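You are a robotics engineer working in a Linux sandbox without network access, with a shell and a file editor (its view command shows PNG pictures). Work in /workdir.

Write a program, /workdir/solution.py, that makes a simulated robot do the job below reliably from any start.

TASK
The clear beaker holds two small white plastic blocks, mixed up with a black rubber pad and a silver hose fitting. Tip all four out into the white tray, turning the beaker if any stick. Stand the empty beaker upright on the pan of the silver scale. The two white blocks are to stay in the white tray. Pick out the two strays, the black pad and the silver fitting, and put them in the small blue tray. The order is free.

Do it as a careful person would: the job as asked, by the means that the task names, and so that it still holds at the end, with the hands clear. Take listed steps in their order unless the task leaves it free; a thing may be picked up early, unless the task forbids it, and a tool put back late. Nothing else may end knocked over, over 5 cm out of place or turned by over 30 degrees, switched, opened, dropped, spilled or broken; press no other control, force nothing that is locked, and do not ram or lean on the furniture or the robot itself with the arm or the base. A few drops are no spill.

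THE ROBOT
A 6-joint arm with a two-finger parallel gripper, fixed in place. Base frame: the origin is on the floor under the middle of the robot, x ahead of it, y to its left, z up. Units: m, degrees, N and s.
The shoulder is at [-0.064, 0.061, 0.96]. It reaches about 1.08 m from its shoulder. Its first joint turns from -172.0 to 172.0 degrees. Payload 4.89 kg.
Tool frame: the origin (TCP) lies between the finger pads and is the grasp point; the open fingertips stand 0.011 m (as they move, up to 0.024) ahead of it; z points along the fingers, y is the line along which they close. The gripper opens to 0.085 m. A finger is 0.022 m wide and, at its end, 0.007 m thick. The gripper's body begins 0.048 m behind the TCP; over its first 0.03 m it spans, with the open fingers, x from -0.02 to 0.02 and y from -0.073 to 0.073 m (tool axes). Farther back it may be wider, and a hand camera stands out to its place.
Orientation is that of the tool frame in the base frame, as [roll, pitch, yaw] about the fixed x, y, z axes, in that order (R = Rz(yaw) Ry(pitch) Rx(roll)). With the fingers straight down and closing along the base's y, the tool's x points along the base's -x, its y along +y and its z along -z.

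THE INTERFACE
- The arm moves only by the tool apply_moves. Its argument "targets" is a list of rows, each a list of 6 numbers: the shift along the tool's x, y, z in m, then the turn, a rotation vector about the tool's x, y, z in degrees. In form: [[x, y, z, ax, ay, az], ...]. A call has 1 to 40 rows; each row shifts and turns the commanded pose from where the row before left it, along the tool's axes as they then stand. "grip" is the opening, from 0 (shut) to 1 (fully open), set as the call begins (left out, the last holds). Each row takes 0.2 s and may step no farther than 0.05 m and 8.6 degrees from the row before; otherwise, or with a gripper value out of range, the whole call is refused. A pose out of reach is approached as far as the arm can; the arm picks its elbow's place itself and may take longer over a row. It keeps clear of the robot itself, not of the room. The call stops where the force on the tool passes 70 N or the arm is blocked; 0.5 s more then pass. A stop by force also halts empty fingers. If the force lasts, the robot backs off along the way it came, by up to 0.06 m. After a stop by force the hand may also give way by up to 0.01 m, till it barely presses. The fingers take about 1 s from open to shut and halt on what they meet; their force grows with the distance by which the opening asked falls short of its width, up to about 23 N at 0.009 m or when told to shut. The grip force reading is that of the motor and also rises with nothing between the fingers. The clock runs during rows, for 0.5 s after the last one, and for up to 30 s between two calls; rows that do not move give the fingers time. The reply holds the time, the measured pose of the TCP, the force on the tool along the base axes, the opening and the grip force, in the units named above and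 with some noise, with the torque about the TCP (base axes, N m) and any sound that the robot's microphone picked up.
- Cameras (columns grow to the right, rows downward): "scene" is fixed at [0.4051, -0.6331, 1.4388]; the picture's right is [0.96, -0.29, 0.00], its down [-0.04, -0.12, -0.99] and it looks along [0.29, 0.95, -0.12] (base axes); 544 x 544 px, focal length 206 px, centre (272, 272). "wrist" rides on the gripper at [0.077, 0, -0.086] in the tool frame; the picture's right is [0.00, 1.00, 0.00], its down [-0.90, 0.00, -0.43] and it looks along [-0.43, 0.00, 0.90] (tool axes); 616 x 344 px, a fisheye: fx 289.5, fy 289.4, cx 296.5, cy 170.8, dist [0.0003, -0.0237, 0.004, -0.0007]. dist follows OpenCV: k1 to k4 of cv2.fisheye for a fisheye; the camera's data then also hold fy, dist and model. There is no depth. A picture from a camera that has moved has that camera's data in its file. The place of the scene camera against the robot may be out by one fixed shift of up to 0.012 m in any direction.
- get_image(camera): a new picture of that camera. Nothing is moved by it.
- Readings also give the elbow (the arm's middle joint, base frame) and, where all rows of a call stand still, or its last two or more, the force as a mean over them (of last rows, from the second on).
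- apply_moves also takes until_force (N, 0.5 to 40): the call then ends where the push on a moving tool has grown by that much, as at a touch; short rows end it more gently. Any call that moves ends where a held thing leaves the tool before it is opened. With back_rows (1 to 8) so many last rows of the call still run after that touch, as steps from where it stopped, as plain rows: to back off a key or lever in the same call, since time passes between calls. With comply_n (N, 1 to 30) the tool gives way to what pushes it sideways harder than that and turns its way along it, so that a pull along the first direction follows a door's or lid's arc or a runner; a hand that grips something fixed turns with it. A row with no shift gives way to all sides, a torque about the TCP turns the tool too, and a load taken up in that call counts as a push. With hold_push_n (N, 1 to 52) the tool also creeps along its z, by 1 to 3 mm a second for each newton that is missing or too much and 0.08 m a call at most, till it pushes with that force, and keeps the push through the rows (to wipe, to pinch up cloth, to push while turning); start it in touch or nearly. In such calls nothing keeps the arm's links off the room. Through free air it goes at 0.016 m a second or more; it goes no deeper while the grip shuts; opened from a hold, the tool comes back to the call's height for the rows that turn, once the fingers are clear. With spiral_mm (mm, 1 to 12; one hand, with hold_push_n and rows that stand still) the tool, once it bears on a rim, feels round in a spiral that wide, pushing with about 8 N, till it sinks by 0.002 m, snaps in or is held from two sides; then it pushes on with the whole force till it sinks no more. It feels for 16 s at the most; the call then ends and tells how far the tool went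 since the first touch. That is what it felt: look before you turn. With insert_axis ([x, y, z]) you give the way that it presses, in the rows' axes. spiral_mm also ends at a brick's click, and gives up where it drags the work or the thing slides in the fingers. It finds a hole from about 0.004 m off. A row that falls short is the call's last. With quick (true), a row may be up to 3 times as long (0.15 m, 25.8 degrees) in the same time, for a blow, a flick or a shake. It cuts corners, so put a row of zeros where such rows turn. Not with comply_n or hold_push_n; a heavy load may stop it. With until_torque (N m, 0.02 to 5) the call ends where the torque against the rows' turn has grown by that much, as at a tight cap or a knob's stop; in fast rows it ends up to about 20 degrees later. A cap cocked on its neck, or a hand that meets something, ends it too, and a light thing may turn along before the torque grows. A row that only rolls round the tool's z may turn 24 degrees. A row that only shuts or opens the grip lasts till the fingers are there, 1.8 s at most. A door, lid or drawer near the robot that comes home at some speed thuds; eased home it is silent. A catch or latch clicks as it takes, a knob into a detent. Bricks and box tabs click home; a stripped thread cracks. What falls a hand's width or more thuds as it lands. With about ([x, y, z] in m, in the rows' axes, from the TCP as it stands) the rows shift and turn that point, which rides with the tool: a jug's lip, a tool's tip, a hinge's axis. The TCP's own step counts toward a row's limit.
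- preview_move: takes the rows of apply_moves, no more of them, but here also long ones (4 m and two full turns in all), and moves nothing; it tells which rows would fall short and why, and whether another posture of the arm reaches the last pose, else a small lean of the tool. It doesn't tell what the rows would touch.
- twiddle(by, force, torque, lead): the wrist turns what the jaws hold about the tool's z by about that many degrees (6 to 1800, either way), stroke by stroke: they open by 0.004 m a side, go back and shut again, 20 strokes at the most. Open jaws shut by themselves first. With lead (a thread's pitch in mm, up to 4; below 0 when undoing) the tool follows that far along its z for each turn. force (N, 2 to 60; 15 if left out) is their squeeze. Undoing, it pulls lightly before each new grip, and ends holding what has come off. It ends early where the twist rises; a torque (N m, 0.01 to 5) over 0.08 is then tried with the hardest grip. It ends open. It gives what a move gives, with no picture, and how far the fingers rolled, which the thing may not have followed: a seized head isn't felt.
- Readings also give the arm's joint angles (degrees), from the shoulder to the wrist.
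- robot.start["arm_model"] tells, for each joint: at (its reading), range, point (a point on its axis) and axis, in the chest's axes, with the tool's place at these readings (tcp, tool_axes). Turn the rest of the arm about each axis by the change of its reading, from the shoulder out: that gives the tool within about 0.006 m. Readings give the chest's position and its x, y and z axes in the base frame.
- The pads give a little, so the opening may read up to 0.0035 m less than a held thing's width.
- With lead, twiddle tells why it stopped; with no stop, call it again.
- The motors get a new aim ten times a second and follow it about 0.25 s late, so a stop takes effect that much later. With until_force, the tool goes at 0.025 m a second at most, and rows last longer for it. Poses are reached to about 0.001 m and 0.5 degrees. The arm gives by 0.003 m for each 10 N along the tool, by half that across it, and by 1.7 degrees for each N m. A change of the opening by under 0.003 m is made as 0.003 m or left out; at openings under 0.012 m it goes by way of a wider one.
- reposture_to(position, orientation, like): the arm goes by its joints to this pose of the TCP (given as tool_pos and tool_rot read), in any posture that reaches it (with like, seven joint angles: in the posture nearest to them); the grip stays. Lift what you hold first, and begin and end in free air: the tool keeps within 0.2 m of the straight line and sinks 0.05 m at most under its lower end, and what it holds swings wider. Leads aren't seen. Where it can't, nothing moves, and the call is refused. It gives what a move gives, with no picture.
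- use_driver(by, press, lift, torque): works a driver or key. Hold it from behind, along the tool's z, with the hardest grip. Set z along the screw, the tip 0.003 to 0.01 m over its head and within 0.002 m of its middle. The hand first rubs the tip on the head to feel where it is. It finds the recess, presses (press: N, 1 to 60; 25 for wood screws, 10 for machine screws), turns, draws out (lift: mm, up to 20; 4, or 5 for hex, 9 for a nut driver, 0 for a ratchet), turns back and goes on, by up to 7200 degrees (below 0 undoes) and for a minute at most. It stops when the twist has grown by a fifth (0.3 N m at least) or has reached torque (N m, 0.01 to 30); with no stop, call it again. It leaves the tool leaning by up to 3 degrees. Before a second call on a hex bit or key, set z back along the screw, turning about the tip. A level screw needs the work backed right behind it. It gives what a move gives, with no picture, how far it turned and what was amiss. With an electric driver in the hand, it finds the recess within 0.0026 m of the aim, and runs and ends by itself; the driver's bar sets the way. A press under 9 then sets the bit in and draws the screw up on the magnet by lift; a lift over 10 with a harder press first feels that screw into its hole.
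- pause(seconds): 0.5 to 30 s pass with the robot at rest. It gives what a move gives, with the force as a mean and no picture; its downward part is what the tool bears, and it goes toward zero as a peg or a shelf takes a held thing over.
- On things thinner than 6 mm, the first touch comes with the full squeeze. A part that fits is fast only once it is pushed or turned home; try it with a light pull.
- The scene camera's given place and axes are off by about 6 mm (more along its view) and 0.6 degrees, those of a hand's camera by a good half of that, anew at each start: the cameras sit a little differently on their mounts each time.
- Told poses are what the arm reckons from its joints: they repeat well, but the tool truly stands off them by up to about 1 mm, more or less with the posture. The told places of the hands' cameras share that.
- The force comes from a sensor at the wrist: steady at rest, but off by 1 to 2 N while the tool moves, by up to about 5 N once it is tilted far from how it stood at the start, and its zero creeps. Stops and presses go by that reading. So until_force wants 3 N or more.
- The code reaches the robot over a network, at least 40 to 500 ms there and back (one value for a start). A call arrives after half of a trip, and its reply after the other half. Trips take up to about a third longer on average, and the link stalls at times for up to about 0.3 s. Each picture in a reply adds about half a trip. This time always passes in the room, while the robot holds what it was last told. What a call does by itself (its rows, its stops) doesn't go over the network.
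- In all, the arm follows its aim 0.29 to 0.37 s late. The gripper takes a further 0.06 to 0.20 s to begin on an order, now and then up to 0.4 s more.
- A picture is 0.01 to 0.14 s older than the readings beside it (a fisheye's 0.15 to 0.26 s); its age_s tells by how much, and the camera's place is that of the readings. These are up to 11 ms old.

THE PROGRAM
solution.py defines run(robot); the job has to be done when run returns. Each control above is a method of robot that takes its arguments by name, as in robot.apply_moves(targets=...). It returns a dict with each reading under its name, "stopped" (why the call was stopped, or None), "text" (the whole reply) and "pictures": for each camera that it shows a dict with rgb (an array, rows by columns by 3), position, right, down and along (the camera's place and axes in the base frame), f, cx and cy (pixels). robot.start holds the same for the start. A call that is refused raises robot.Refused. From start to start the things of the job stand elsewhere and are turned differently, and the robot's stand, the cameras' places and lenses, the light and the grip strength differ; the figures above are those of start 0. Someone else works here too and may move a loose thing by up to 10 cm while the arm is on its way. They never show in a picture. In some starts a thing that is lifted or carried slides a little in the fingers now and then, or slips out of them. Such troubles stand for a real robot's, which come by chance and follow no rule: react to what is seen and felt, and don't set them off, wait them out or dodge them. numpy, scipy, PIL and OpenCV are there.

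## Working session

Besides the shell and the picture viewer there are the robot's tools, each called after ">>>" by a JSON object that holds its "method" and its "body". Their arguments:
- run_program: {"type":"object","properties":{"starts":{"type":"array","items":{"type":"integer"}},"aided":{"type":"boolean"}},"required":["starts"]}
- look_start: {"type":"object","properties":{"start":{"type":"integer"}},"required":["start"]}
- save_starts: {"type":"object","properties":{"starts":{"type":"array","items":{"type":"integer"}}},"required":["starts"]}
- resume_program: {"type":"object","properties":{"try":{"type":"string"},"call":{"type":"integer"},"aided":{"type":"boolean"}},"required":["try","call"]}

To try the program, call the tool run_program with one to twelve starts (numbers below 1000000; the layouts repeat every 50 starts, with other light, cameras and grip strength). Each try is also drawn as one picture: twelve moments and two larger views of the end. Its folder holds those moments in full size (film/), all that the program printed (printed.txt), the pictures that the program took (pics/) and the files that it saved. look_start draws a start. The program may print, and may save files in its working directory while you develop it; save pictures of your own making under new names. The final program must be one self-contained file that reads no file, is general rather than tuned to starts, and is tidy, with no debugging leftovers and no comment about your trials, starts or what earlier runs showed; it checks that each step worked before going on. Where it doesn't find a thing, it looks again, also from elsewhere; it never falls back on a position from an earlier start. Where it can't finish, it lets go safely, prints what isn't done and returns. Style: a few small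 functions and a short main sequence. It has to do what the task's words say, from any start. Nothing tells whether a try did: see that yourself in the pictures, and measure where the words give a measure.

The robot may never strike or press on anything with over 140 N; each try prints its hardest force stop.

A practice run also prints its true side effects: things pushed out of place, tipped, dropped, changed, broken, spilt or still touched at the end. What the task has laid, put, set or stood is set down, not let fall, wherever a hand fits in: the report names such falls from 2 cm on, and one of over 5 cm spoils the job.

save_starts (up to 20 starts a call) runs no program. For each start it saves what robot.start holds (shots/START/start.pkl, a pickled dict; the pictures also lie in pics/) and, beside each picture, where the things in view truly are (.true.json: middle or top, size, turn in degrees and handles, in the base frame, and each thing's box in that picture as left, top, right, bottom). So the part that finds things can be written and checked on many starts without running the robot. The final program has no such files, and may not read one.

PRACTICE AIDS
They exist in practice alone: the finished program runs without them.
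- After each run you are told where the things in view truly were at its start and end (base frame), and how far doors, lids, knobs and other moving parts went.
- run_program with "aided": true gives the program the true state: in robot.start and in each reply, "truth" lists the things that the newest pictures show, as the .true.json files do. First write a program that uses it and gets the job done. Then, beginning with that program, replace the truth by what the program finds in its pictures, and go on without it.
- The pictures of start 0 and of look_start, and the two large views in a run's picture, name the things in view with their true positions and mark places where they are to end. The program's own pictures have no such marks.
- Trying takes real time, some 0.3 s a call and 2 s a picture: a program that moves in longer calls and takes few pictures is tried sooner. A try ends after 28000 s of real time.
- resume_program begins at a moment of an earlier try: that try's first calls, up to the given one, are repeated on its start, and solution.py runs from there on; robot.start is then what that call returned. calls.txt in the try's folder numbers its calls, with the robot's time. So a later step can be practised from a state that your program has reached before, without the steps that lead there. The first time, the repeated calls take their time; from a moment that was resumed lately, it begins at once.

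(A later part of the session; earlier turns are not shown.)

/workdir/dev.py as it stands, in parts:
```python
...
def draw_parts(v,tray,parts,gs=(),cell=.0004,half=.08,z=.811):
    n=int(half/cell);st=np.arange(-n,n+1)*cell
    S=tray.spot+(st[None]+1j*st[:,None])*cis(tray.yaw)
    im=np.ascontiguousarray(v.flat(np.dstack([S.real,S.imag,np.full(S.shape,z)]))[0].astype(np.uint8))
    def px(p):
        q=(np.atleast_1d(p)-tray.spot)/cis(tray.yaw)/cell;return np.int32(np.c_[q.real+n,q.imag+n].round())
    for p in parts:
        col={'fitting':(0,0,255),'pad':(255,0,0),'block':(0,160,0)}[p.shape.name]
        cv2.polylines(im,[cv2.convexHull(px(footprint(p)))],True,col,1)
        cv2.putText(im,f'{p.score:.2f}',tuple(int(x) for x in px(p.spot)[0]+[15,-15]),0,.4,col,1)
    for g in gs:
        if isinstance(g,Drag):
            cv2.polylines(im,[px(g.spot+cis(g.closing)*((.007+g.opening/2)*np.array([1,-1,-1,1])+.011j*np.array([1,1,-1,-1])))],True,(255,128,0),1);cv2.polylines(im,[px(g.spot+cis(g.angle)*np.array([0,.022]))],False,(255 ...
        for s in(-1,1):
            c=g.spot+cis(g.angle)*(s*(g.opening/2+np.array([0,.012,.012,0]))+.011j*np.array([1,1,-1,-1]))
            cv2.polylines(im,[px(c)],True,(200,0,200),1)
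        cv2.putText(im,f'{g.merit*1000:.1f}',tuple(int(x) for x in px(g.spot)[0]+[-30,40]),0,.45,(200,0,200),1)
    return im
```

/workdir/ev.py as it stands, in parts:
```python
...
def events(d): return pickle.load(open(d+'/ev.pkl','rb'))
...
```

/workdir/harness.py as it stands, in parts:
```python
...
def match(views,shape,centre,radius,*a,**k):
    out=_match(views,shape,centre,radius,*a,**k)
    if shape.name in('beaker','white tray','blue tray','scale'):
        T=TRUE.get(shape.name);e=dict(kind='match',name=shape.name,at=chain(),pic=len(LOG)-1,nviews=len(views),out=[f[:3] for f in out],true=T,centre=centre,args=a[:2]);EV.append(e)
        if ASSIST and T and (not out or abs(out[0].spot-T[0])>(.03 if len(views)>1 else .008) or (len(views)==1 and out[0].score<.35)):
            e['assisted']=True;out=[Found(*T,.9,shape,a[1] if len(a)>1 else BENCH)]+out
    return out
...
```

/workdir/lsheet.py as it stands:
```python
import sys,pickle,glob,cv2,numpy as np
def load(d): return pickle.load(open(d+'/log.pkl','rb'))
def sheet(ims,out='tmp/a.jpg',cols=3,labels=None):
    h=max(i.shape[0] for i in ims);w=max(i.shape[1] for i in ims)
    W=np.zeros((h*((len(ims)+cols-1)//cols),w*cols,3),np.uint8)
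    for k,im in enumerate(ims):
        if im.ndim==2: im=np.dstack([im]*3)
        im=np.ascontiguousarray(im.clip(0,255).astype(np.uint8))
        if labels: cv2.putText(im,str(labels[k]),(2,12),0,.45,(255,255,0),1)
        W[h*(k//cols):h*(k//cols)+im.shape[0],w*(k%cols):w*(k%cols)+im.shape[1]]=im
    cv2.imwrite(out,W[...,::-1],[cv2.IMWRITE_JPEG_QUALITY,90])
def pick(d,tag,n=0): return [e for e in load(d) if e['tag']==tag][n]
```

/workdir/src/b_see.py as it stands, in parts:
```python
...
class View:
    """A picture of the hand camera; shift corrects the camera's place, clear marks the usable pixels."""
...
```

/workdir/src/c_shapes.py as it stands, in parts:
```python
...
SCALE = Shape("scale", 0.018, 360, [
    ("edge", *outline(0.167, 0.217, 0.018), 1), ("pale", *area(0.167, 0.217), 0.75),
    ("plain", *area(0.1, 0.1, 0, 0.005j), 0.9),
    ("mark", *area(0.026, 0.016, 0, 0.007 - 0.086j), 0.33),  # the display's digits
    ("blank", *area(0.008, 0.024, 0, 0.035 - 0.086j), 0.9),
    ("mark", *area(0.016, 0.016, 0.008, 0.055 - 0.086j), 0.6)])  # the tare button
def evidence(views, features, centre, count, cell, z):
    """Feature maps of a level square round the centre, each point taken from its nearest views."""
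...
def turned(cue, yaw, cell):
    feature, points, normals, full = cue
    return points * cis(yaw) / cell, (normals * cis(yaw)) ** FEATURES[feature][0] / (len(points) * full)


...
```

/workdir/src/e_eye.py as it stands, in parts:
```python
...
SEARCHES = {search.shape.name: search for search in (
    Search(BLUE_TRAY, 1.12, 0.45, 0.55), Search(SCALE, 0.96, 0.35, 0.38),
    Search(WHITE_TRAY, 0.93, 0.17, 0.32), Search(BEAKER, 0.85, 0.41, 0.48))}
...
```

View /workdir/tmp/a.jpg

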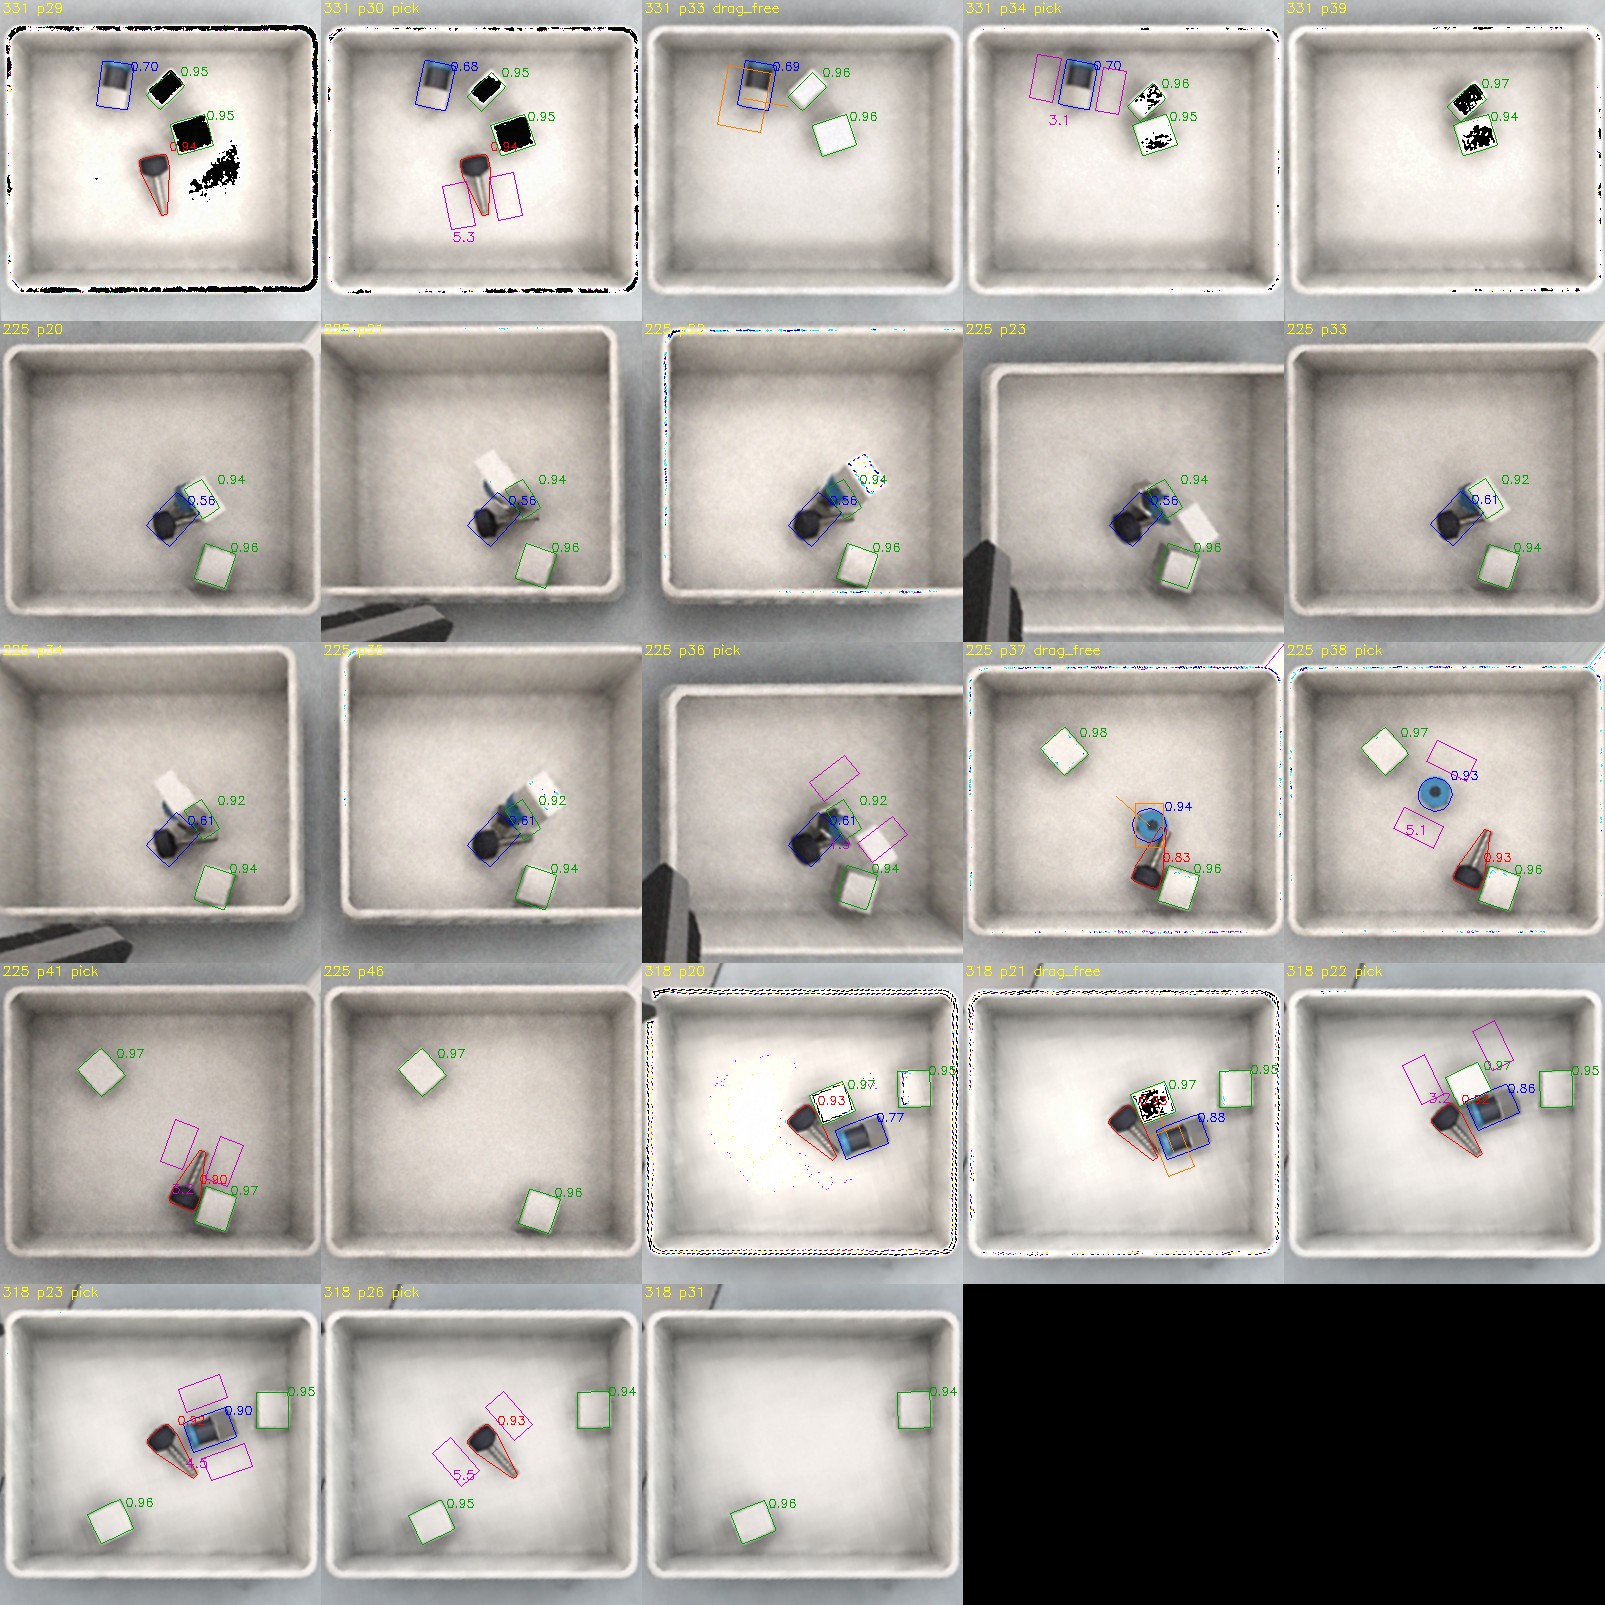

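```bash
cd /workdir; sed -i 's/\[0\].astype(np.uint8))/[0].clip(0,255).astype(np.uint8))/' dev.py; cat > t_sc3.py <<'E'
from ev import *
np.set_printoptions(precision=2,legacy='1.25')
def cues(view,f,cell=.0015):
    spots,maps=evidence([view],{c[0] for c in f.shape.cues},f.spot,int(.15/cell),cell,f.ground+f.shape.height);n=len(spots)//2;o=[]
    for cue in f.shape.cues:
        off,w=turned(cue,f.yaw,cell);o.append(np.vdot(w,ndimage.map_coordinates(maps[cue[0]],[n+off.imag,n+off.real],order=1)).real)
    return np.array(o)
for d in sys.argv[1:]:
    E=events(d);L=load(d);cal=[e for e in E if e['kind']=='calibrate'][0]['out']
    ms=[e for e in E if e['kind']=='match' and e['name']=='scale' and e['nviews']==1]
    good=[m for m in ms if m['out'] and 'finds' not in m['at']];T=good[0]['out'][0][0] if good else None
    for m in ms:
        e=L[m['pic']];clear=cal[1].copy()
        if e['width']<.08: clear[185:]=False
        if .05<e['width']<.08: c=round(e['pic']['cx']);clear[:,c-100:c+100]=False
        v=View(e['pic'],cal[0],clear);f=match([v],SCALE,m['centre'],.13,.0015)
        if not f: continue
        true=T is not None and abs(f[0].spot-T)<.02
        print('T' if true else 'F',round(f[0].score,2),d[5:],m['pic'],m['at'].split('/')[-3][:8],cues(v,f[0]),[round(x.score,2) for x in f[1:2]],flush=True)
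E
python t_sc3.py runs/044_* runs/032_start150 runs/025_* > tmp/o1.txt & python t_sc3.py runs/041_* runs/026_* > tmp/o2.txt; wait; cat tmp/o1.txt tmp/o2.txt | grep ^T | sort -k2 -n | head -22; cat tmp/o1.txt tmp/o2.txt | grep ^F | sort -k2 -n -r| head; cat tmp/o1.txt tmp/o2.txt | grep -c ^T
```

```text
Still running in the background as job /tmp/bash_jobs.1000/251fad2d8a5b (pid 12576).
```

```bash
cat /tmp/bash_jobs.1000/251fad2d8a5b/stdout /tmp/bash_jobs.1000/251fad2d8a5b/stderr; cd /workdir; cat tmp/o1.txt tmp/o2.txt | grep ^T | awk '{print $NF}' | sort -r | head -3
```

```text
T 0.35 041_start229 19 weigh [0.37 1.33 1.11 1.44 0.96 1.01] []
T 0.4 025_start31 16 weigh [0.58 1.02 1.11 1.31 0.7  1.35] []
T 0.41 041_start273 31 survey [0.54 1.33 1.11 1.72 0.75 1.41] [0.12]
T 0.43 041_start229 29 weigh [0.45 1.33 1.11 1.47 0.96 1.  ] [0.12]
T 0.43 044_start150 8 survey [0.42 1.33 1.11 1.36 1.   1.28] [0.03]
T 0.44 041_start239 27 weigh [0.45 1.33 1.11 1.48 0.97 1.  ] [0.08]
T 0.45 025_start38 16 weigh [0.54 1.1  1.11 1.28 0.83 0.99] []
T 0.45 041_start332 17 weigh [0.46 1.31 1.11 1.63 0.99 1.11] [0.15]
T 0.46 025_start33 17 weigh [0.47 1.33 1.11 1.4  1.   1.07] [0.17]
T 0.46 026_start63 35 weigh [0.48 1.31 1.11 1.62 0.94 1.04] [0.16]
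T 0.46 044_start150 18 weigh [0.46 1.33 1.11 1.53 1.   1.19] [0.12]
T 0.46 044_start218 28 weigh [0.47 1.32 1.11 1.5  0.98 1.01] [0.12]
T 0.46 044_start269 18 weigh [0.46 1.33 1.11 1.5  1.07 1.12] []
T 0.47 025_start33 27 weigh [0.47 1.33 1.11 1.41 1.   1.12] [0.18]
T 0.47 026_start51 32 weigh [0.73 1.33 1.11 1.69 0.62 1.4 ] []
T 0.47 026_start58 46 weigh [0.48 1.33 1.11 1.36 1.   1.02] [0.1]
T 0.47 041_start313 19 weigh [0.48 1.33 1.11 1.53 0.97 1.01] []
T 0.47 041_start313 34 weigh [0.48 1.33 1.11 1.53 0.97 1.02] []
T 0.47 041_start332 8 survey [0.48 1.33 1.11 1.39 0.96 1.03] []
T 0.47 044_start218 18 weigh [0.47 1.33 1.11 1.54 1.   0.98] [0.13]
T 0.47 044_start273 27 weigh [0.62 1.33 1.11 1.69 0.72 1.39] [0.12]
T 0.48 026_start52 28 weigh [0.48 1.33 1.11 1.38 0.99 1.22] [0.11]
F 0.47 041_start218 8 survey [0.47 1.33 1.11 1.54 1.   1.01] [0.06]
F 0.32 041_start331 10 survey [0.59 1.21 1.05 1.51 0.53 1.  ] [0.15]
F 0.3 041_start331 66 survey [0.59 1.21 0.98 1.27 0.51 1.  ] [0.12]
F 0.22 041_start229 8 survey [0.26 1.15 0.84 2.22 1.   1.46] [0.15]
F 0.19 041_start273 29 survey [0.21 1.11 0.96 0.97 1.08 1.25] [0.16]
F 0.18 041_start273 8 survey [0.25 1.05 0.71 1.4  1.11 1.47] [0.16]
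F 0.17 041_start331 56 survey [0.18 1.04 0.92 1.03 1.1  1.29] [0.11]
F 0.17 041_start331 46 survey [0.26 1.02 0.61 1.45 1.11 1.5 ] [0.12]
F 0.17 041_start331 37 survey [0.28 1.01 0.63 1.16 1.11 1.41] [0.11]
F 0.16 041_start331 9 survey [0.26 1.07 0.6  1.07 1.11 1.24] [0.13]
194
[]
[]
[]
```

```bash
cd /workdir; sed -i 's/Search(SCALE, 0.96, 0.35, 0.38)/Search(SCALE, 0.96, 0.35, 0.28)/' src/e_eye.py; ./build.sh dev
```

```text
1070 solution.py
```

>>> {"method": "run_program", "body": {"starts": [161,162,164,166,167,170,172,174,177,178,184,185]}}

```text
start 161: the program ran to its end; ended at 385 s after 147 calls; force stops 0; side effects: none; picture: runs/045_start161/film.png
truly, at the start (base frame, m): lab beaker middle [0.691, 0.128, 0.847], turned 175.0 degrees; weighing tray middle [0.767, -0.047, 0.817], turned 28.0 degrees; bench scale pan top [0.588, 0.56, 0.818], turned -45.0 degrees; weighing tray top [0.767, -0.047, 0.804], turned 28.0 degrees; spacer tray middle [1.028, -0.263, 0.807], turned -120.0 degrees; tester power switch middle [0.8, 0.232, 0.864], turned to 60.0 degrees (shut 0.0, open 60.0); print button middle [0.743, 0.329, 0.89], slid to -0.0 (shut 0.0, open 0.004); mode dial middle [0.849, 0.184, 0.864], turned to 0.0 degrees (shut 0.0, open 120.0)
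truly, at the end (base frame, m): lab beaker middle [0.59, 0.557, 0.865], turned -150.0 degrees; weighing tray middle [0.766, -0.047, 0.817], turned 28.0 degrees; bench scale pan top [0.588, 0.56, 0.818], turned -45.0 degrees; guide block middle [0.763, -0.1, 0.809], turned 104.0 degrees; weighing tray top [0.766, -0.047, 0.804], turned 28.0 degrees; guide block middle [0.715, -0.035, 0.812], turned -72.0 degrees; spare clamp pad middle [1.049, -0.273, 0.819], turned -15.0 degrees; spacer tray middle [1.028, -0.263, 0.807], turned -120.0 degrees; hose fitting middle [1.018, -0.251, 0.811], turned 84.0 degrees; reset button middle [0.884, 0.113, 0.86], slid to -0.0 (shut 0.0, open 0.004); start button middle [0.925, 0.072, 0.86], slid to -0.0 (shut 0.0, open 0.004); mode dial middle [0.849, 0.184, 0.864], turned to 0.0 degrees (shut 0.0, open 120.0); emergency stop button middle [0.965, 0.124, 0.878], slid to 0.0 (shut 0.0, open 0.008); tester power switch middle [0.8, 0.232, 0.864], turned to 60.0 degrees (shut 0.0, open 60.0); print button middle [0.743, 0.329, 0.89], slid to -0.0 (shut 0.0, open 0.004); plug-in relay middle [1.061, -0.064, 0.81], turned 135.0 degrees
truly, parts that move: tester power switch turns from 0 (shut) to 60 (open) degrees: 60 at the start, 60 to 60 on the way, 60 at the end; print button slides from 0 (shut) to 4 (open) mm: -0 at the start, -0 to -0 on the way, -0 at the end; mode dial turns from 0 (shut) to 120 (open) degrees: 0 at the start, 0 to 0 on the way, 0 at the end; bench scale tare button slides from 0 (shut) to 2 (open) mm: -0 at the start, -0 to -0 on the way, -0 at the end; printer switch turns from 0 (shut) to 60 (open) degrees: 60 at the start, 60 to 60 on the way, 60 at the end; emergency stop button slides from 0 (shut) to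 8 (open) mm: 0 at the start, 0 to 0 on the way, 0 at the end; start button slides from 0 (shut) to 4 (open) mm: -0 at the start, -0 to -0 on the way, -0 at the end; reset button slides from 0 (shut) to 4 (open) mm: -0 at the start, -0 to -0 on the way, -0 at the end

start 162: the program ran to its end; ended at 350 s after 138 calls; force stops 0; side effects: none; picture: runs/045_start162/film.png
truly, at the start (base frame, m): lab beaker middle [0.539, 0.308, 0.847], turned -23.0 degrees; weighing tray middle [0.709, 0.041, 0.817], turned -63.0 degrees; bench scale pan top [0.508, 0.592, 0.818], turned -45.0 degrees; weighing tray top [0.709, 0.041, 0.804], turned -63.0 degrees; spacer tray middle [0.945, -0.156, 0.807], turned 155.0 degrees
truly, at the end (base frame, m): lab beaker middle [0.502, 0.587, 0.865], turned -3.0 degrees; weighing tray middle [0.709, 0.041, 0.817], turned -63.0 degrees; bench scale pan top [0.508, 0.592, 0.818], turned -45.0 degrees; guide block middle [0.731, 0.068, 0.809], turned -6.0 degrees; weighing tray top [0.709, 0.041, 0.804], turned -63.0 degrees; guide block middle [0.685, 0.082, 0.809], turned 127.0 degrees; spare clamp pad middle [0.955, -0.14, 0.819], turned 102.0 degrees; spacer tray middle [0.944, -0.159, 0.807], turned 156.0 degrees; hose fitting middle [0.938, -0.177, 0.811], turned 179.0 degrees; reset button middle [0.849, 0.148, 0.86], slid to -0.0 (shut 0.0, open 0.004); mode dial middle [0.813, 0.219, 0.864], turned to 0.0 degrees (shut 0.0, open 120.0); start button middle [0.89, 0.107, 0.86], slid to -0.0 (shut 0.0, open 0.004); tester power switch middle [0.765, 0.267, 0.864], turned to 60.0 degrees (shut 0.0, open 60.0); emergency stop button middle [0.93, 0.159, 0.878], slid to 0.0 (shut 0.0, open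 0.008); print button middle [0.708, 0.364, 0.89], slid to -0.0 (shut 0.0, open 0.004); printer switch middle [0.672, 0.411, 0.895], turned to 60.0 degrees (shut 0.0, open 60.0)
truly, parts that move: printer switch turns from 0 (shut) to 60 (open) degrees: 60 at the start, 60 to 60 on the way, 60 at the end; print button slides from 0 (shut) to 4 (open) mm: -0 at the start, -0 to -0 on the way, -0 at the end; bench scale tare button slides from 0 (shut) to 2 (open) mm: -0 at the start, -0 to -0 on the way, -0 at the end; emergency stop button slides from 0 (shut) to 8 (open) mm: 0 at the start, 0 to 0 on the way, 0 at the end; reset button slides from 0 (shut) to 4 (open) mm: -0 at the start, -0 to -0 on the way, -0 at the end; mode dial turns from 0 (shut) to 120 (open) degrees: 0 at the start, 0 to 0 on the way, 0 at the end; start button slides from 0 (shut) to 4 (open) mm: -0 at the start, -0 to -0 on the way, -0 at the end; alcohol dispenser dish slides from 0 (shut) to 12 (open) mm: -0 at the start, -0 to -0 on the way, -0 at the end

start 164: the program ran to its end; ended at 349 s after 141 calls; force stops 0; side effects: none; picture: runs/045_start164/film.png
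truly, at the start (base frame, m): lab beaker middle [0.569, 0.276, 0.847], turned -45.0 degrees; weighing tray middle [0.788, 0.053, 0.817], turned 82.0 degrees; bench scale pan top [0.556, 0.528, 0.818], turned -45.0 degrees; weighing tray top [0.788, 0.053, 0.804], turned 82.0 degrees; spacer tray middle [1.016, -0.295, 0.807], turned -44.0 degrees
truly, at the end (base frame, m): lab beaker middle [0.554, 0.527, 0.865], turned -27.0 degrees; weighing tray middle [0.789, 0.053, 0.817], turned 82.0 degrees; bench scale pan top [0.556, 0.528, 0.818], turned -45.0 degrees; guide block middle [0.818, 0.015, 0.809], turned 178.0 degrees; weighing tray top [0.789, 0.053, 0.804], turned 82.0 degrees; guide block middle [0.802, 0.035, 0.809], turned -86.0 degrees; spare clamp pad middle [1.033, -0.273, 0.809], turned -101.0 degrees; spacer tray middle [1.015, -0.286, 0.807], turned -45.0 degrees; hose fitting middle [1.003, -0.301, 0.811], turned 82.0 degrees; reset button middle [0.919, 0.148, 0.86], slid to -0.0 (shut 0.0, open 0.004); mode dial middle [0.884, 0.219, 0.864], turned to 0.0 degrees (shut 0.0, open 120.0); start button middle [0.96, 0.107, 0.86], slid to -0.0 (shut 0.0, open 0.004); tester power switch middle [0.836, 0.267, 0.864], turned to 60.0 degrees (shut 0.0, open 60.0); emergency stop button middle [1.001, 0.159, 0.878], slid to 0.0 (shut 0.0, open 0.008); print button middle [0.779, 0.364, 0.89], slid to -0.0 (shut 0.0, open 0.004); printer switch middle [0.743, 0.411, 0.895], turned to 60.0 degrees (shut 0.0, open 60.0)
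truly, parts that move: bench scale tare button slides from 0 (shut) to 2 (open) mm: -0 at the start, -0 to -0 on the way, -0 at the end; start button slides from 0 (shut) to 4 (open) mm: -0 at the start, -0 to -0 on the way, -0 at the end; printer switch turns from 0 (shut) to 60 (open) degrees: 60 at the start, 60 to 60 on the way, 60 at the end; print button slides from 0 (shut) to 4 (open) mm: -0 at the start, -0 to -0 on the way, -0 at the end; alcohol dispenser dish slides from 0 (shut) to 12 (open) mm: -0 at the start, -0 to -0 on the way, -0 at the end; tester power switch turns from 0 (shut) to 60 (open) degrees: 60 at the start, 60 to 60 on the way, 60 at the end; reset button slides from 0 (shut) to 4 (open) mm: -0 at the start, -0 to -0 on the way, -0 at the end; mode dial turns from 0 (shut) to 120 (open) degrees: 0 at the start, 0 to 0 on the way, 0 at the end

start 166: the program ran to its end; ended at 365 s after 141 calls; force stops 0; side effects: none; picture: runs/045_start166/film.png
truly, at the start (base frame, m): lab beaker middle [0.588, 0.085, 0.847], turned 123.0 degrees; weighing tray middle [0.548, -0.296, 0.817], turned 68.0 degrees; bench scale pan top [0.828, 0.335, 0.818], turned -90.0 degrees; weighing tray top [0.548, -0.296, 0.804], turned 68.0 degrees; spacer tray middle [0.528, -0.543, 0.807], turned 84.0 degrees
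truly, at the end (base frame, m): lab beaker middle [0.828, 0.333, 0.865], turned 147.0 degrees; weighing tray middle [0.548, -0.296, 0.817], turned 68.0 degrees; bench scale pan top [0.828, 0.335, 0.818], turned -90.0 degrees; guide block middle [0.537, -0.258, 0.809], turned 14.0 degrees; weighing tray top [0.548, -0.296, 0.804], turned 68.0 degrees; guide block middle [0.597, -0.297, 0.809], turned 67.0 degrees; spare clamp pad middle [0.551, -0.548, 0.809], turned 103.0 degrees; spacer tray middle [0.528, -0.543, 0.807], turned 84.0 degrees; hose fitting middle [0.508, -0.548, 0.811], turned 47.0 degrees; start button middle [0.755, -0.203, 0.86], slid to -0.0 (shut 0.0, open 0.004); reset button middle [0.755, -0.145, 0.86], slid to -0.0 (shut 0.0, open 0.004); plug-in relay middle [0.755, -0.395, 0.81], turned 90.0 degrees; emergency stop button middle [0.82, -0.195, 0.878], slid to 0.0 (shut 0.0, open 0.008); relay tray middle [0.77, -0.42, 0.809], turned 90.0 degrees; mode dial middle [0.78, -0.07, 0.864], turned to 0.0 degrees (shut 0.0, open 120.0); plug-in relay middle [0.785, -0.445, 0.81], turned 90.0 degrees
truly, parts that move: start button slides from 0 (shut) to 4 (open) mm: -0 at the start, -0 to -0 on the way, -0 at the end; reset button slides from 0 (shut) to 4 (open) mm: -0 at the start, -0 to -0 on the way, -0 at the end; tester power switch turns from 0 (shut) to 60 (open) degrees: 60 at the start, 60 to 60 on the way, 60 at the end; mode dial turns from 0 (shut) to 120 (open) degrees: 0 at the start, 0 to 0 on the way, 0 at the end; print button slides from 0 (shut) to 4 (open) mm: -0 at the start, -0 to -0 on the way, -0 at the end; alcohol dispenser dish slides from 0 (shut) to 12 (open) mm: -0 at the start, -0 to -0 on the way, -0 at the end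; printer switch turns from 0 (shut) to 60 (open) degrees: 60 at the start, 60 to 60 on the way, 60 at the end; bench scale tare button slides from 0 (shut) to 2 (open) mm: -0 at the start, -0 to -0 on the way, -0 at the end

start 167: the program ran to its end; ended at 378 s after 152 calls; force stops 0; side effects: none; picture: runs/045_start167/film.png
truly, at the start (base frame, m): lab beaker middle [0.463, 0.242, 0.847], turned -160.0 degrees; weighing tray middle [0.613, 0.103, 0.817], turned -71.0 degrees; bench scale pan top [0.586, 0.585, 0.818], turned -45.0 degrees; guide block middle [0.472, 0.251, 0.809], turned -160.0 degrees; weighing tray top [0.613, 0.103, 0.804], turned -71.0 degrees; guide block middle [0.472, 0.227, 0.809], turned -160.0 degrees; spacer tray middle [1.0, -0.214, 0.807], turned -41.0 degrees; bench scale tare button middle [0.552, 0.472, 0.819], slid to -0.0 (shut 0.0, open 0.002)
truly, at the end (base frame, m): lab beaker middle [0.582, 0.58, 0.865], turned -113.0 degrees; weighing tray middle [0.613, 0.102, 0.817], turned -71.0 degrees; bench scale pan top [0.586, 0.585, 0.818], turned -45.0 degrees; guide block middle [0.641, 0.132, 0.812], turned -106.0 degrees; weighing tray top [0.613, 0.102, 0.804], turned -71.0 degrees; guide block middle [0.588, 0.123, 0.812], turned -34.0 degrees; spare clamp pad middle [1.016, -0.196, 0.809], turned -97.0 degrees; spacer tray middle [0.997, -0.209, 0.807], turned -39.0 degrees; hose fitting middle [0.984, -0.226, 0.811], turned -93.0 degrees; tester power switch middle [0.8, 0.303, 0.864], turned to 60.0 degrees (shut 0.0, open 60.0); mode dial middle [0.849, 0.255, 0.864], turned to 0.0 degrees (shut 0.0, open 120.0); reset button middle [0.884, 0.184, 0.86], slid to -0.0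 (shut 0.0, open 0.004); print button middle [0.743, 0.4, 0.89], slid to -0.0 (shut 0.0, open 0.004); printer switch middle [0.708, 0.446, 0.895], turned to 60.0 degrees (shut 0.0, open 60.0)
truly, parts that move: bench scale tare button slides from 0 (shut) to 2 (open) mm: -0 at the start, -0 to -0 on the way, -0 at the end; start button slides from 0 (shut) to 4 (open) mm: -0 at the start, -0 to -0 on the way, -0 at the end; reset button slides from 0 (shut) to 4 (open) mm: -0 at the start, -0 to -0 on the way, -0 at the end; emergency stop button slides from 0 (shut) to 8 (open) mm: 0 at the start, 0 to 0 on the way, 0 at the end; printer switch turns from 0 (shut) to 60 (open) degrees: 60 at the start, 60 to 60 on the way, 60 at the end; print button slides from 0 (shut) to 4 (open) mm: -0 at the start, -0 to -0 on the way, -0 at the end; alcohol dispenser dish slides from 0 (shut) to 12 (open) mm: -0 at the start, -0 to -0 on the way, -0 at the end; tester power switch turns from 0 (shut) to 60 (open) degrees: 60 at the start, 60 to 60 on the way, 60 at the end

start 170: the program ran to its end; ended at 349 s after 138 calls; force stops 0; side effects: none; picture: runs/045_start170/film.png
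truly, at the start (base frame, m): lab beaker middle [0.309, 0.28, 0.847], turned 110.0 degrees; weighing tray middle [0.797, 0.019, 0.817], turned -140.0 degrees; bench scale pan top [0.489, 0.532, 0.818], turned -45.0 degrees; guide block middle [0.318, 0.271, 0.809], turned 110.0 degrees; weighing tray top [0.797, 0.019, 0.804], turned -140.0 degrees; guide block middle [0.294, 0.272, 0.809], turned 110.0 degrees; spare clamp pad middle [0.288, 0.288, 0.819], turned 110.0 degrees; spacer tray middle [0.722, -0.125, 0.807], turned -163.0 degrees; hose fitting middle [0.312, 0.295, 0.815], turned 110.0 degrees; bench scale tare button middle [0.455, 0.419, 0.819], slid to -0.0 (shut 0.0, open 0.002); bench scale middle [0.477, 0.519, 0.809], turned -45.0 degrees
truly, at the end (base frame, m): lab beaker middle [0.49, 0.527, 0.865], turned 163.0 degrees; weighing tray middle [0.797, 0.019, 0.817], turned -140.0 degrees; bench scale pan top [0.489, 0.532, 0.818], turned -45.0 degrees; guide block middle [0.862, 0.022, 0.809], turned -114.0 degrees; weighing tray top [0.797, 0.019, 0.804], turned -140.0 degrees; guide block middle [0.818, -0.023, 0.809], turned -31.0 degrees; spare clamp pad middle [0.736, -0.142, 0.809], turned -93.0 degrees; spacer tray middle [0.722, -0.124, 0.807], turned -163.0 degrees; hose fitting middle [0.719, -0.103, 0.811], turned 0.0 degrees; reset button middle [0.849, 0.148, 0.86], slid to -0.0 (shut 0.0, open 0.004); start button middle [0.89, 0.107, 0.86], slid to -0.0 (shut 0.0, open 0.004); mode dial middle [0.813, 0.219, 0.864], turned to 0.0 degrees (shut 0.0, open 120.0); emergency stop button middle [0.93, 0.159, 0.878], slid to 0.0 (shut 0.0, open 0.008); tester power switch middle [0.765, 0.267, 0.864], turned to 60.0 degrees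 (shut 0.0, open 60.0); plug-in relay middle [1.025, -0.028, 0.81], turned 135.0 degrees; print button middle [0.708, 0.364, 0.89], slid to -0.0 (shut 0.0, open 0.004)
truly, parts that move: bench scale tare button slides from 0 (shut) to 2 (open) mm: -0 at the start, -0 to -0 on the way, -0 at the end; printer switch turns from 0 (shut) to 60 (open) degrees: 60 at the start, 60 to 60 on the way, 60 at the end; print button slides from 0 (shut) to 4 (open) mm: -0 at the start, -0 to -0 on the way, -0 at the end; emergency stop button slides from 0 (shut) to 8 (open) mm: 0 at the start, 0 to 0 on the way, 0 at the end; tester power switch turns from 0 (shut) to 60 (open) degrees: 60 at the start, 60 to 60 on the way, 60 at the end; start button slides from 0 (shut) to 4 (open) mm: -0 at the start, -0 to -0 on the way, -0 at the end; reset button slides from 0 (shut) to 4 (open) mm: -0 at the start, -0 to -0 on the way, -0 at the end; mode dial turns from 0 (shut) to 120 (open) degrees: 0 at the start, 0 to 0 on the way, 0 at the end

start 172: the program ran to its end; ended at 349 s after 139 calls; force stops 0; side effects: none; picture: runs/045_start172/film.png
truly, at the start (base frame, m): lab beaker middle [0.383, -0.302, 0.847], turned 101.0 degrees; weighing tray middle [0.209, -0.562, 0.817], turned -163.0 degrees; bench scale pan top [0.832, -0.339, 0.818], turned -135.0 degrees; weighing tray top [0.209, -0.562, 0.804], turned -163.0 degrees; spacer tray middle [0.086, -0.811, 0.807], turned 125.0 degrees; reset button middle [0.431, -0.636, 0.86], slid to -0.0 (shut 0.0, open 0.004); start button middle [0.39, -0.677, 0.86], slid to -0.0 (shut 0.0, open 0.004); mode dial middle [0.502, -0.601, 0.864], turned to 0.0 degrees (shut 0.0, open 120.0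); tester power switch middle [0.55, -0.553, 0.864], turned to 60.0 degrees (shut 0.0, open 60.0); emergency stop button middle [0.442, -0.718, 0.878], slid to 0.0 (shut 0.0, open 0.008)
truly, at the end (base frame, m): lab beaker middle [0.831, -0.34, 0.865], turned 156.0 degrees; weighing tray middle [0.209, -0.562, 0.817], turned -163.0 degrees; guide block middle [0.246, -0.574, 0.813], turned -71.0 degrees; weighing tray top [0.209, -0.562, 0.804], turned -163.0 degrees; guide block middle [0.184, -0.593, 0.813], turned -71.0 degrees; spare clamp pad middle [0.07, -0.821, 0.809], turned 167.0 degrees; spacer tray middle [0.094, -0.807, 0.807], turned 123.0 degrees; hose fitting middle [0.11, -0.8, 0.811], turned 100.0 degrees; start button middle [0.39, -0.677, 0.86], slid to -0.0 (shut 0.0, open 0.004); reset button middle [0.431, -0.636, 0.86], slid to -0.0 (shut 0.0, open 0.004); emergency stop button middle [0.442, -0.718, 0.878], slid to 0.0 (shut 0.0, open 0.008); mode dial middle [0.502, -0.601, 0.864], turned to 0.0 degrees (shut 0.0, open 120.0); plug-in relay middle [0.255, -0.813, 0.81], turned 45.0 degrees; tester power switch middle [0.55, -0.553, 0.864], turned to 60.0 degrees (shut 0.0, open 60.0); relay tray middle [0.247, -0.841, 0.809], turned 45.0 degrees; plug-in relay middle [0.24, -0.87, 0.81], turned 45.0 degrees
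truly, parts that move: reset button slides from 0 (shut) to 4 (open) mm: -0 at the start, -0 to -0 on the way, -0 at the end; start button slides from 0 (shut) to 4 (open) mm: -0 at the start, -0 to -0 on the way, -0 at the end; mode dial turns from 0 (shut) to 120 (open) degrees: 0 at the start, 0 to 0 on the way, 0 at the end; tester power switch turns from 0 (shut) to 60 (open) degrees: 60 at the start, 60 to 60 on the way, 60 at the end; emergency stop button slides from 0 (shut) to 8 (open) mm: 0 at the start, 0 to 0 on the way, 0 at the end; printer switch turns from 0 (shut) to 60 (open) degrees: 60 at the start, 60 to 60 on the way, 60 at the end; print button slides from 0 (shut) to 4 (open) mm: -0 at the start, -0 to -0 on the way, -0 at the end; outer clamp bar turns from 0 (shut) to 88 (open) degrees: 0 at the start, 0 to 0 on the way, 0 at the end

start 174: the program ran to its end; ended at 356 s after 138 calls; force stops 0; side effects: none; picture: runs/045_start174/film.png
truly, at the start (base frame, m): lab beaker middle [0.547, 0.397, 0.847], turned 70.0 degrees; weighing tray middle [0.672, 0.16, 0.817], turned -23.0 degrees; bench scale pan top [0.438, 0.763, 0.818], turned -45.0 degrees; weighing tray top [0.672, 0.16, 0.804], turned -23.0 degrees; spacer tray middle [0.906, 0.083, 0.807], turned 66.0 degrees; hose fitting middle [0.559, 0.407, 0.815], turned 70.0 degrees; printer switch middle [0.602, 0.623, 0.895], turned to 60.0 degrees (shut 0.0, open 60.0); tester power switch middle [0.694, 0.479, 0.864], turned to 60.0 degrees (shut 0.0, open 60.0); bench scale tare button middle [0.403, 0.651, 0.819], slid to -0.0 (shut 0.0, open 0.002); mode dial middle [0.742, 0.431, 0.864], turned to 0.0 degrees (shut 0.0, open 120.0)
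truly, at the end (base frame, m): lab beaker middle [0.435, 0.759, 0.865], turned 94.0 degrees; weighing tray middle [0.672, 0.16, 0.817], turned -23.0 degrees; bench scale pan top [0.438, 0.763, 0.818], turned -45.0 degrees; guide block middle [0.703, 0.12, 0.809], turned -155.0 degrees; weighing tray top [0.672, 0.16, 0.804], turned -23.0 degrees; guide block middle [0.634, 0.139, 0.813], turned 56.0 degrees; spare clamp pad middle [0.929, 0.075, 0.809], turned -97.0 degrees; spacer tray middle [0.906, 0.083, 0.807], turned 66.0 degrees; hose fitting middle [0.893, 0.092, 0.811], turned 16.0 degrees; start button middle [0.819, 0.32, 0.86], slid to -0.0 (shut 0.0, open 0.004); reset button middle [0.778, 0.361, 0.86], slid to -0.0 (shut 0.0, open 0.004); mode dial middle [0.742, 0.431, 0.864], turned to 0.0 degrees (shut 0.0, open 120.0); emergency stop button middle [0.859, 0.371, 0.878], slid to 0.0 (shut 0.0, open 0.008); tester power switch middle [0.694, 0.479, 0.864], turned to 60.0 degrees (shut 0.0, open 60.0); plug-in relay middle [0.955, 0.184, 0.81], turned 135.0 degrees; relay tray middle [0.983, 0.177, 0.809], turned 135.0 degrees
truly, parts that move: printer switch turns from 0 (shut) to 60 (open) degrees: 60 at the start, 60 to 60 on the way, 60 at the end; tester power switch turns from 0 (shut) to 60 (open) degrees: 60 at the start, 60 to 60 on the way, 60 at the end; bench scale tare button slides from 0 (shut) to 2 (open) mm: -0 at the start, -0 to -0 on the way, -0 at the end; mode dial turns from 0 (shut) to 120 (open) degrees: 0 at the start, 0 to 0 on the way, 0 at the end; start button slides from 0 (shut) to 4 (open) mm: -0 at the start, -0 to -0 on the way, -0 at the end; emergency stop button slides from 0 (shut) to 8 (open) mm: 0 at the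 start, 0 to 0 on the way, 0 at the end; reset button slides from 0 (shut) to 4 (open) mm: -0 at the start, -0 to -0 on the way, -0 at the end; outer toggle clamp turns from 0 (shut) to 58 (open) degrees: -0 at the start, -0 to -0 on the way, -0 at the end

start 177: the program ran to its end; ended at 324 s after 134 calls; force stops 0; side effects: none; picture: runs/045_start177/film.png
truly, at the start (base frame, m): lab beaker middle [0.595, 0.099, 0.847], turned -90.0 degrees; weighing tray middle [0.73, 0.004, 0.817], turned -75.0 degrees; bench scale pan top [0.56, 0.54, 0.818], turned -45.0 degrees; guide block middle [0.589, 0.11, 0.809], turned -90.0 degrees; weighing tray top [0.73, 0.004, 0.804], turned -75.0 degrees; guide block middle [0.612, 0.101, 0.809], turned -90.0 degrees; spare clamp pad middle [0.612, 0.084, 0.819], turned -90.0 degrees; spacer tray middle [0.938, -0.17, 0.807], turned -109.0 degrees
truly, at the end (base frame, m): lab beaker middle [0.556, 0.537, 0.865], turned -44.0 degrees; weighing tray middle [0.73, 0.004, 0.817], turned -75.0 degrees; bench scale pan top [0.56, 0.54, 0.818], turned -45.0 degrees; guide block middle [0.714, -0.022, 0.809], turned -46.0 degrees; weighing tray top [0.73, 0.004, 0.804], turned -75.0 degrees; guide block middle [0.778, -0.016, 0.809], turned 117.0 degrees; spare clamp pad middle [0.955, -0.177, 0.819], turned 37.0 degrees; spacer tray middle [0.932, -0.172, 0.807], turned -107.0 degrees; hose fitting middle [0.917, -0.163, 0.811], turned -1.0 degrees; reset button middle [0.849, 0.148, 0.86], slid to -0.0 (shut 0.0, open 0.004); start button middle [0.89, 0.107, 0.86], slid to -0.0 (shut 0.0, open 0.004); mode dial middle [0.813, 0.219, 0.864], turned to 0.0 degrees (shut 0.0, open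 120.0); tester power switch middle [0.765, 0.267, 0.864], turned to 60.0 degrees (shut 0.0, open 60.0); emergency stop button middle [0.93, 0.159, 0.878], slid to 0.0 (shut 0.0, open 0.008); print button middle [0.708, 0.364, 0.89], slid to -0.0 (shut 0.0, open 0.004); plug-in relay middle [1.025, -0.028, 0.81], turned 135.0 degrees
truly, parts that move: bench scale tare button slides from 0 (shut) to 2 (open) mm: -0 at the start, -0 to -0 on the way, -0 at the end; printer switch turns from 0 (shut) to 60 (open) degrees: 60 at the start, 60 to 60 on the way, 60 at the end; print button slides from 0 (shut) to 4 (open) mm: -0 at the start, -0 to -0 on the way, -0 at the end; emergency stop button slides from 0 (shut) to 8 (open) mm: 0 at the start, 0 to 0 on the way, 0 at the end; start button slides from 0 (shut) to 4 (open) mm: -0 at the start, -0 to -0 on the way, -0 at the end; reset button slides from 0 (shut) to 4 (open) mm: -0 at the start, -0 to -0 on the way, -0 at the end; mode dial turns from 0 (shut) to 120 (open) degrees: 0 at the start, 0 to 0 on the way, 0 at the end; alcohol dispenser dish slides from 0 (shut) to 12 (open) mm: -0 at the start, -0 to -0 on the way, -0 at the end

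start 178: the program ran to its end; ended at 503 s after 194 calls; force stops 0; side effects: none; picture: runs/045_start178/film.png
truly, at the start (base frame, m): lab beaker middle [0.695, 0.249, 0.847], turned -98.0 degrees; weighing tray middle [0.779, 0.037, 0.817], turned -148.0 degrees; bench scale pan top [0.561, 0.603, 0.818], turned -45.0 degrees; weighing tray top [0.779, 0.037, 0.804], turned -148.0 degrees; spacer tray middle [0.902, -0.152, 0.807], turned 63.0 degrees
truly, at the end (base frame, m): lab beaker middle [0.564, 0.6, 0.865], turned -71.0 degrees; weighing tray middle [0.779, 0.038, 0.817], turned -148.0 degrees; bench scale pan top [0.561, 0.603, 0.818], turned -45.0 degrees; guide block middle [0.794, 0.076, 0.812], turned 77.0 degrees; weighing tray top [0.779, 0.038, 0.804], turned -148.0 degrees; guide block middle [0.812, 0.028, 0.809], turned -27.0 degrees; spare clamp pad middle [0.884, -0.143, 0.819], turned -38.0 degrees; spacer tray middle [0.902, -0.152, 0.807], turned 63.0 degrees; hose fitting middle [0.926, -0.155, 0.811], turned -83.0 degrees; reset button middle [0.919, 0.219, 0.86], slid to -0.0 (shut 0.0, open 0.004); start button middle [0.96, 0.178, 0.86], slid to -0.0 (shut 0.0, open 0.004); mode dial middle [0.884, 0.29, 0.864], turned to 0.0 degrees (shut 0.0, open 120.0); tester power switch middle [0.836, 0.338, 0.864], turned to 60.0 degrees (shut 0.0, open 60.0); emergency stop button middle [1.001, 0.23, 0.878], slid to 0.0 (shut 0.0, open 0.008); print button middle [0.779, 0.435, 0.89], slid to -0.0 (shut 0.0, open 0.004); plug-in relay middle [1.096, 0.042, 0.81], turned 135.0 degrees
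truly, parts that move: bench scale tare button slides from 0 (shut) to 2 (open) mm: -0 at the start, -0 to -0 on the way, -0 at the end; reset button slides from 0 (shut) to 4 (open) mm: -0 at the start, -0 to -0 on the way, -0 at the end; emergency stop button slides from 0 (shut) to 8 (open) mm: 0 at the start, 0 to 0 on the way, 0 at the end; start button slides from 0 (shut) to 4 (open) mm: -0 at the start, -0 to -0 on the way, -0 at the end; alcohol dispenser dish slides from 0 (shut) to 12 (open) mm: -0 at the start, -0 to -0 on the way, -0 at the end; printer switch turns from 0 (shut) to 60 (open) degrees: 60 at the start, 60 to 60 on the way, 60 at the end; print button slides from 0 (shut) to 4 (open) mm: -0 at the start, -0 to -0 on the way, -0 at the end; tester power switch turns from 0 (shut) to 60 (open) degrees: 60 at the start, 60 to 60 on the way, 60 at the end

start 184: the program ran to its end; ended at 361 s after 138 calls; force stops 0; side effects: none; picture: runs/045_start184/film.png
truly, at the start (base frame, m): lab beaker middle [0.674, 0.113, 0.847], turned 145.0 degrees; weighing tray middle [0.779, -0.035, 0.817], turned -121.0 degrees; bench scale pan top [0.59, 0.491, 0.818], turned -45.0 degrees; weighing tray top [0.779, -0.035, 0.804], turned -121.0 degrees; spacer tray middle [0.986, -0.12, 0.807], turned 87.0 degrees
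truly, at the end (base frame, m): lab beaker middle [0.59, 0.487, 0.865], turned 172.0 degrees; weighing tray middle [0.778, -0.035, 0.817], turned -121.0 degrees; bench scale pan top [0.59, 0.491, 0.818], turned -45.0 degrees; guide block middle [0.795, -0.096, 0.812], turned -83.0 degrees; weighing tray top [0.778, -0.035, 0.804], turned -121.0 degrees; guide block middle [0.769, -0.003, 0.809], turned -73.0 degrees; spare clamp pad middle [0.969, -0.122, 0.809], turned 79.0 degrees; spacer tray middle [0.986, -0.12, 0.807], turned 87.0 degrees; hose fitting middle [1.007, -0.12, 0.811], turned 93.0 degrees; reset button middle [0.955, 0.113, 0.86], slid to -0.0 (shut 0.0, open 0.004); start button middle [0.996, 0.072, 0.86], slid to -0.0 (shut 0.0, open 0.004); mode dial middle [0.919, 0.184, 0.864], turned to 0.0 degrees (shut 0.0, open 120.0); tester power switch middle [0.871, 0.232, 0.864], turned to 60.0 degrees (shut 0.0, open 60.0); emergency stop button middle [1.036, 0.124, 0.878], slid to 0.0 (shut 0.0, open 0.008); print button middle [0.814, 0.329, 0.89], slid to -0.0 (shut 0.0, open 0.004)
truly, parts that move: bench scale tare button slides from 0 (shut) to 2 (open) mm: -0 at the start, -0 to -0 on the way, -0 at the end; emergency stop button slides from 0 (shut) to 8 (open) mm: 0 at the start, 0 to 0 on the way, 0 at the end; mode dial turns from 0 (shut) to 120 (open) degrees: 0 at the start, 0 to 0 on the way, 0 at the end; tester power switch turns from 0 (shut) to 60 (open) degrees: 60 at the start, 60 to 60 on the way, 60 at the end; start button slides from 0 (shut) to 4 (open) mm: -0 at the start, -0 to -0 on the way, -0 at the end; reset button slides from 0 (shut) to 4 (open) mm: -0 at the start, -0 to -0 on the way, -0 at the end; printer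 switch turns from 0 (shut) to 60 (open) degrees: 60 at the start, 60 to 60 on the way, 60 at the end; alcohol dispenser dish slides from 0 (shut) to 12 (open) mm: -0 at the start, -0 to -0 on the way, -0 at the end

start 185: the program ran to its end; ended at 414 s after 147 calls; force stops 0; side effects: none; picture: runs/045_start185/film.png
truly, at the start (base frame, m): lab beaker middle [0.584, 0.128, 0.847], turned -51.0 degrees; weighing tray middle [0.737, 0.059, 0.817], turned -45.0 degrees; bench scale pan top [0.581, 0.59, 0.818], turned -45.0 degrees; weighing tray top [0.737, 0.059, 0.804], turned -45.0 degrees; spacer tray middle [0.996, -0.274, 0.807], turned -44.0 degrees
truly, at the end (base frame, m): lab beaker middle [0.577, 0.589, 0.865], turned -5.0 degrees; weighing tray middle [0.737, 0.059, 0.817], turned -46.0 degrees; bench scale pan top [0.581, 0.59, 0.818], turned -45.0 degrees; guide block middle [0.773, 0.065, 0.812], turned -171.0 degrees; weighing tray top [0.737, 0.059, 0.804], turned -46.0 degrees; guide block middle [0.766, 0.088, 0.813], turned -159.0 degrees; spare clamp pad middle [1.015, -0.26, 0.809], turned 109.0 degrees; spacer tray middle [0.996, -0.274, 0.807], turned -44.0 degrees; hose fitting middle [0.989, -0.291, 0.811], turned 83.0 degrees; reset button middle [0.919, 0.148, 0.86], slid to -0.0 (shut 0.0, open 0.004); mode dial middle [0.884, 0.219, 0.864], turned to 0.0 degrees (shut 0.0, open 120.0); tester power switch middle [0.836, 0.267, 0.864], turned to 60.0 degrees (shut 0.0, open 60.0); start button middle [0.96, 0.107, 0.86], slid to -0.0 (shut 0.0, open 0.004); print button middle [0.779, 0.364, 0.89], slid to -0.0 (shut 0.0, open 0.004); emergency stop button middle [1.001, 0.159, 0.878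], slid to 0.0 (shut 0.0, open 0.008); printer switch middle [0.743, 0.411, 0.895], turned to 60.0 degrees (shut 0.0, open 60.0)
truly, parts that move: bench scale tare button slides from 0 (shut) to 2 (open) mm: -0 at the start, -0 to -0 on the way, -0 at the end; start button slides from 0 (shut) to 4 (open) mm: -0 at the start, -0 to -0 on the way, -0 at the end; reset button slides from 0 (shut) to 4 (open) mm: -0 at the start, -0 to -0 on the way, -0 at the end; alcohol dispenser dish slides from 0 (shut) to 12 (open) mm: -0 at the start, -0 to -0 on the way, -0 at the end; tester power switch turns from 0 (shut) to 60 (open) degrees: 60 at the start, 60 to 60 on the way, 60 at the end; printer switch turns from 0 (shut) to 60 (open) degrees: 60 at the start, 60 to 60 on the way, 60 at the end; print button slides from 0 (shut) to 4 (open) mm: -0 at the start, -0 to -0 on the way, -0 at the end; mode dial turns from 0 (shut) to 120 (open) degrees: 0 at the start, 0 to 0 on the way, 0 at the end
```

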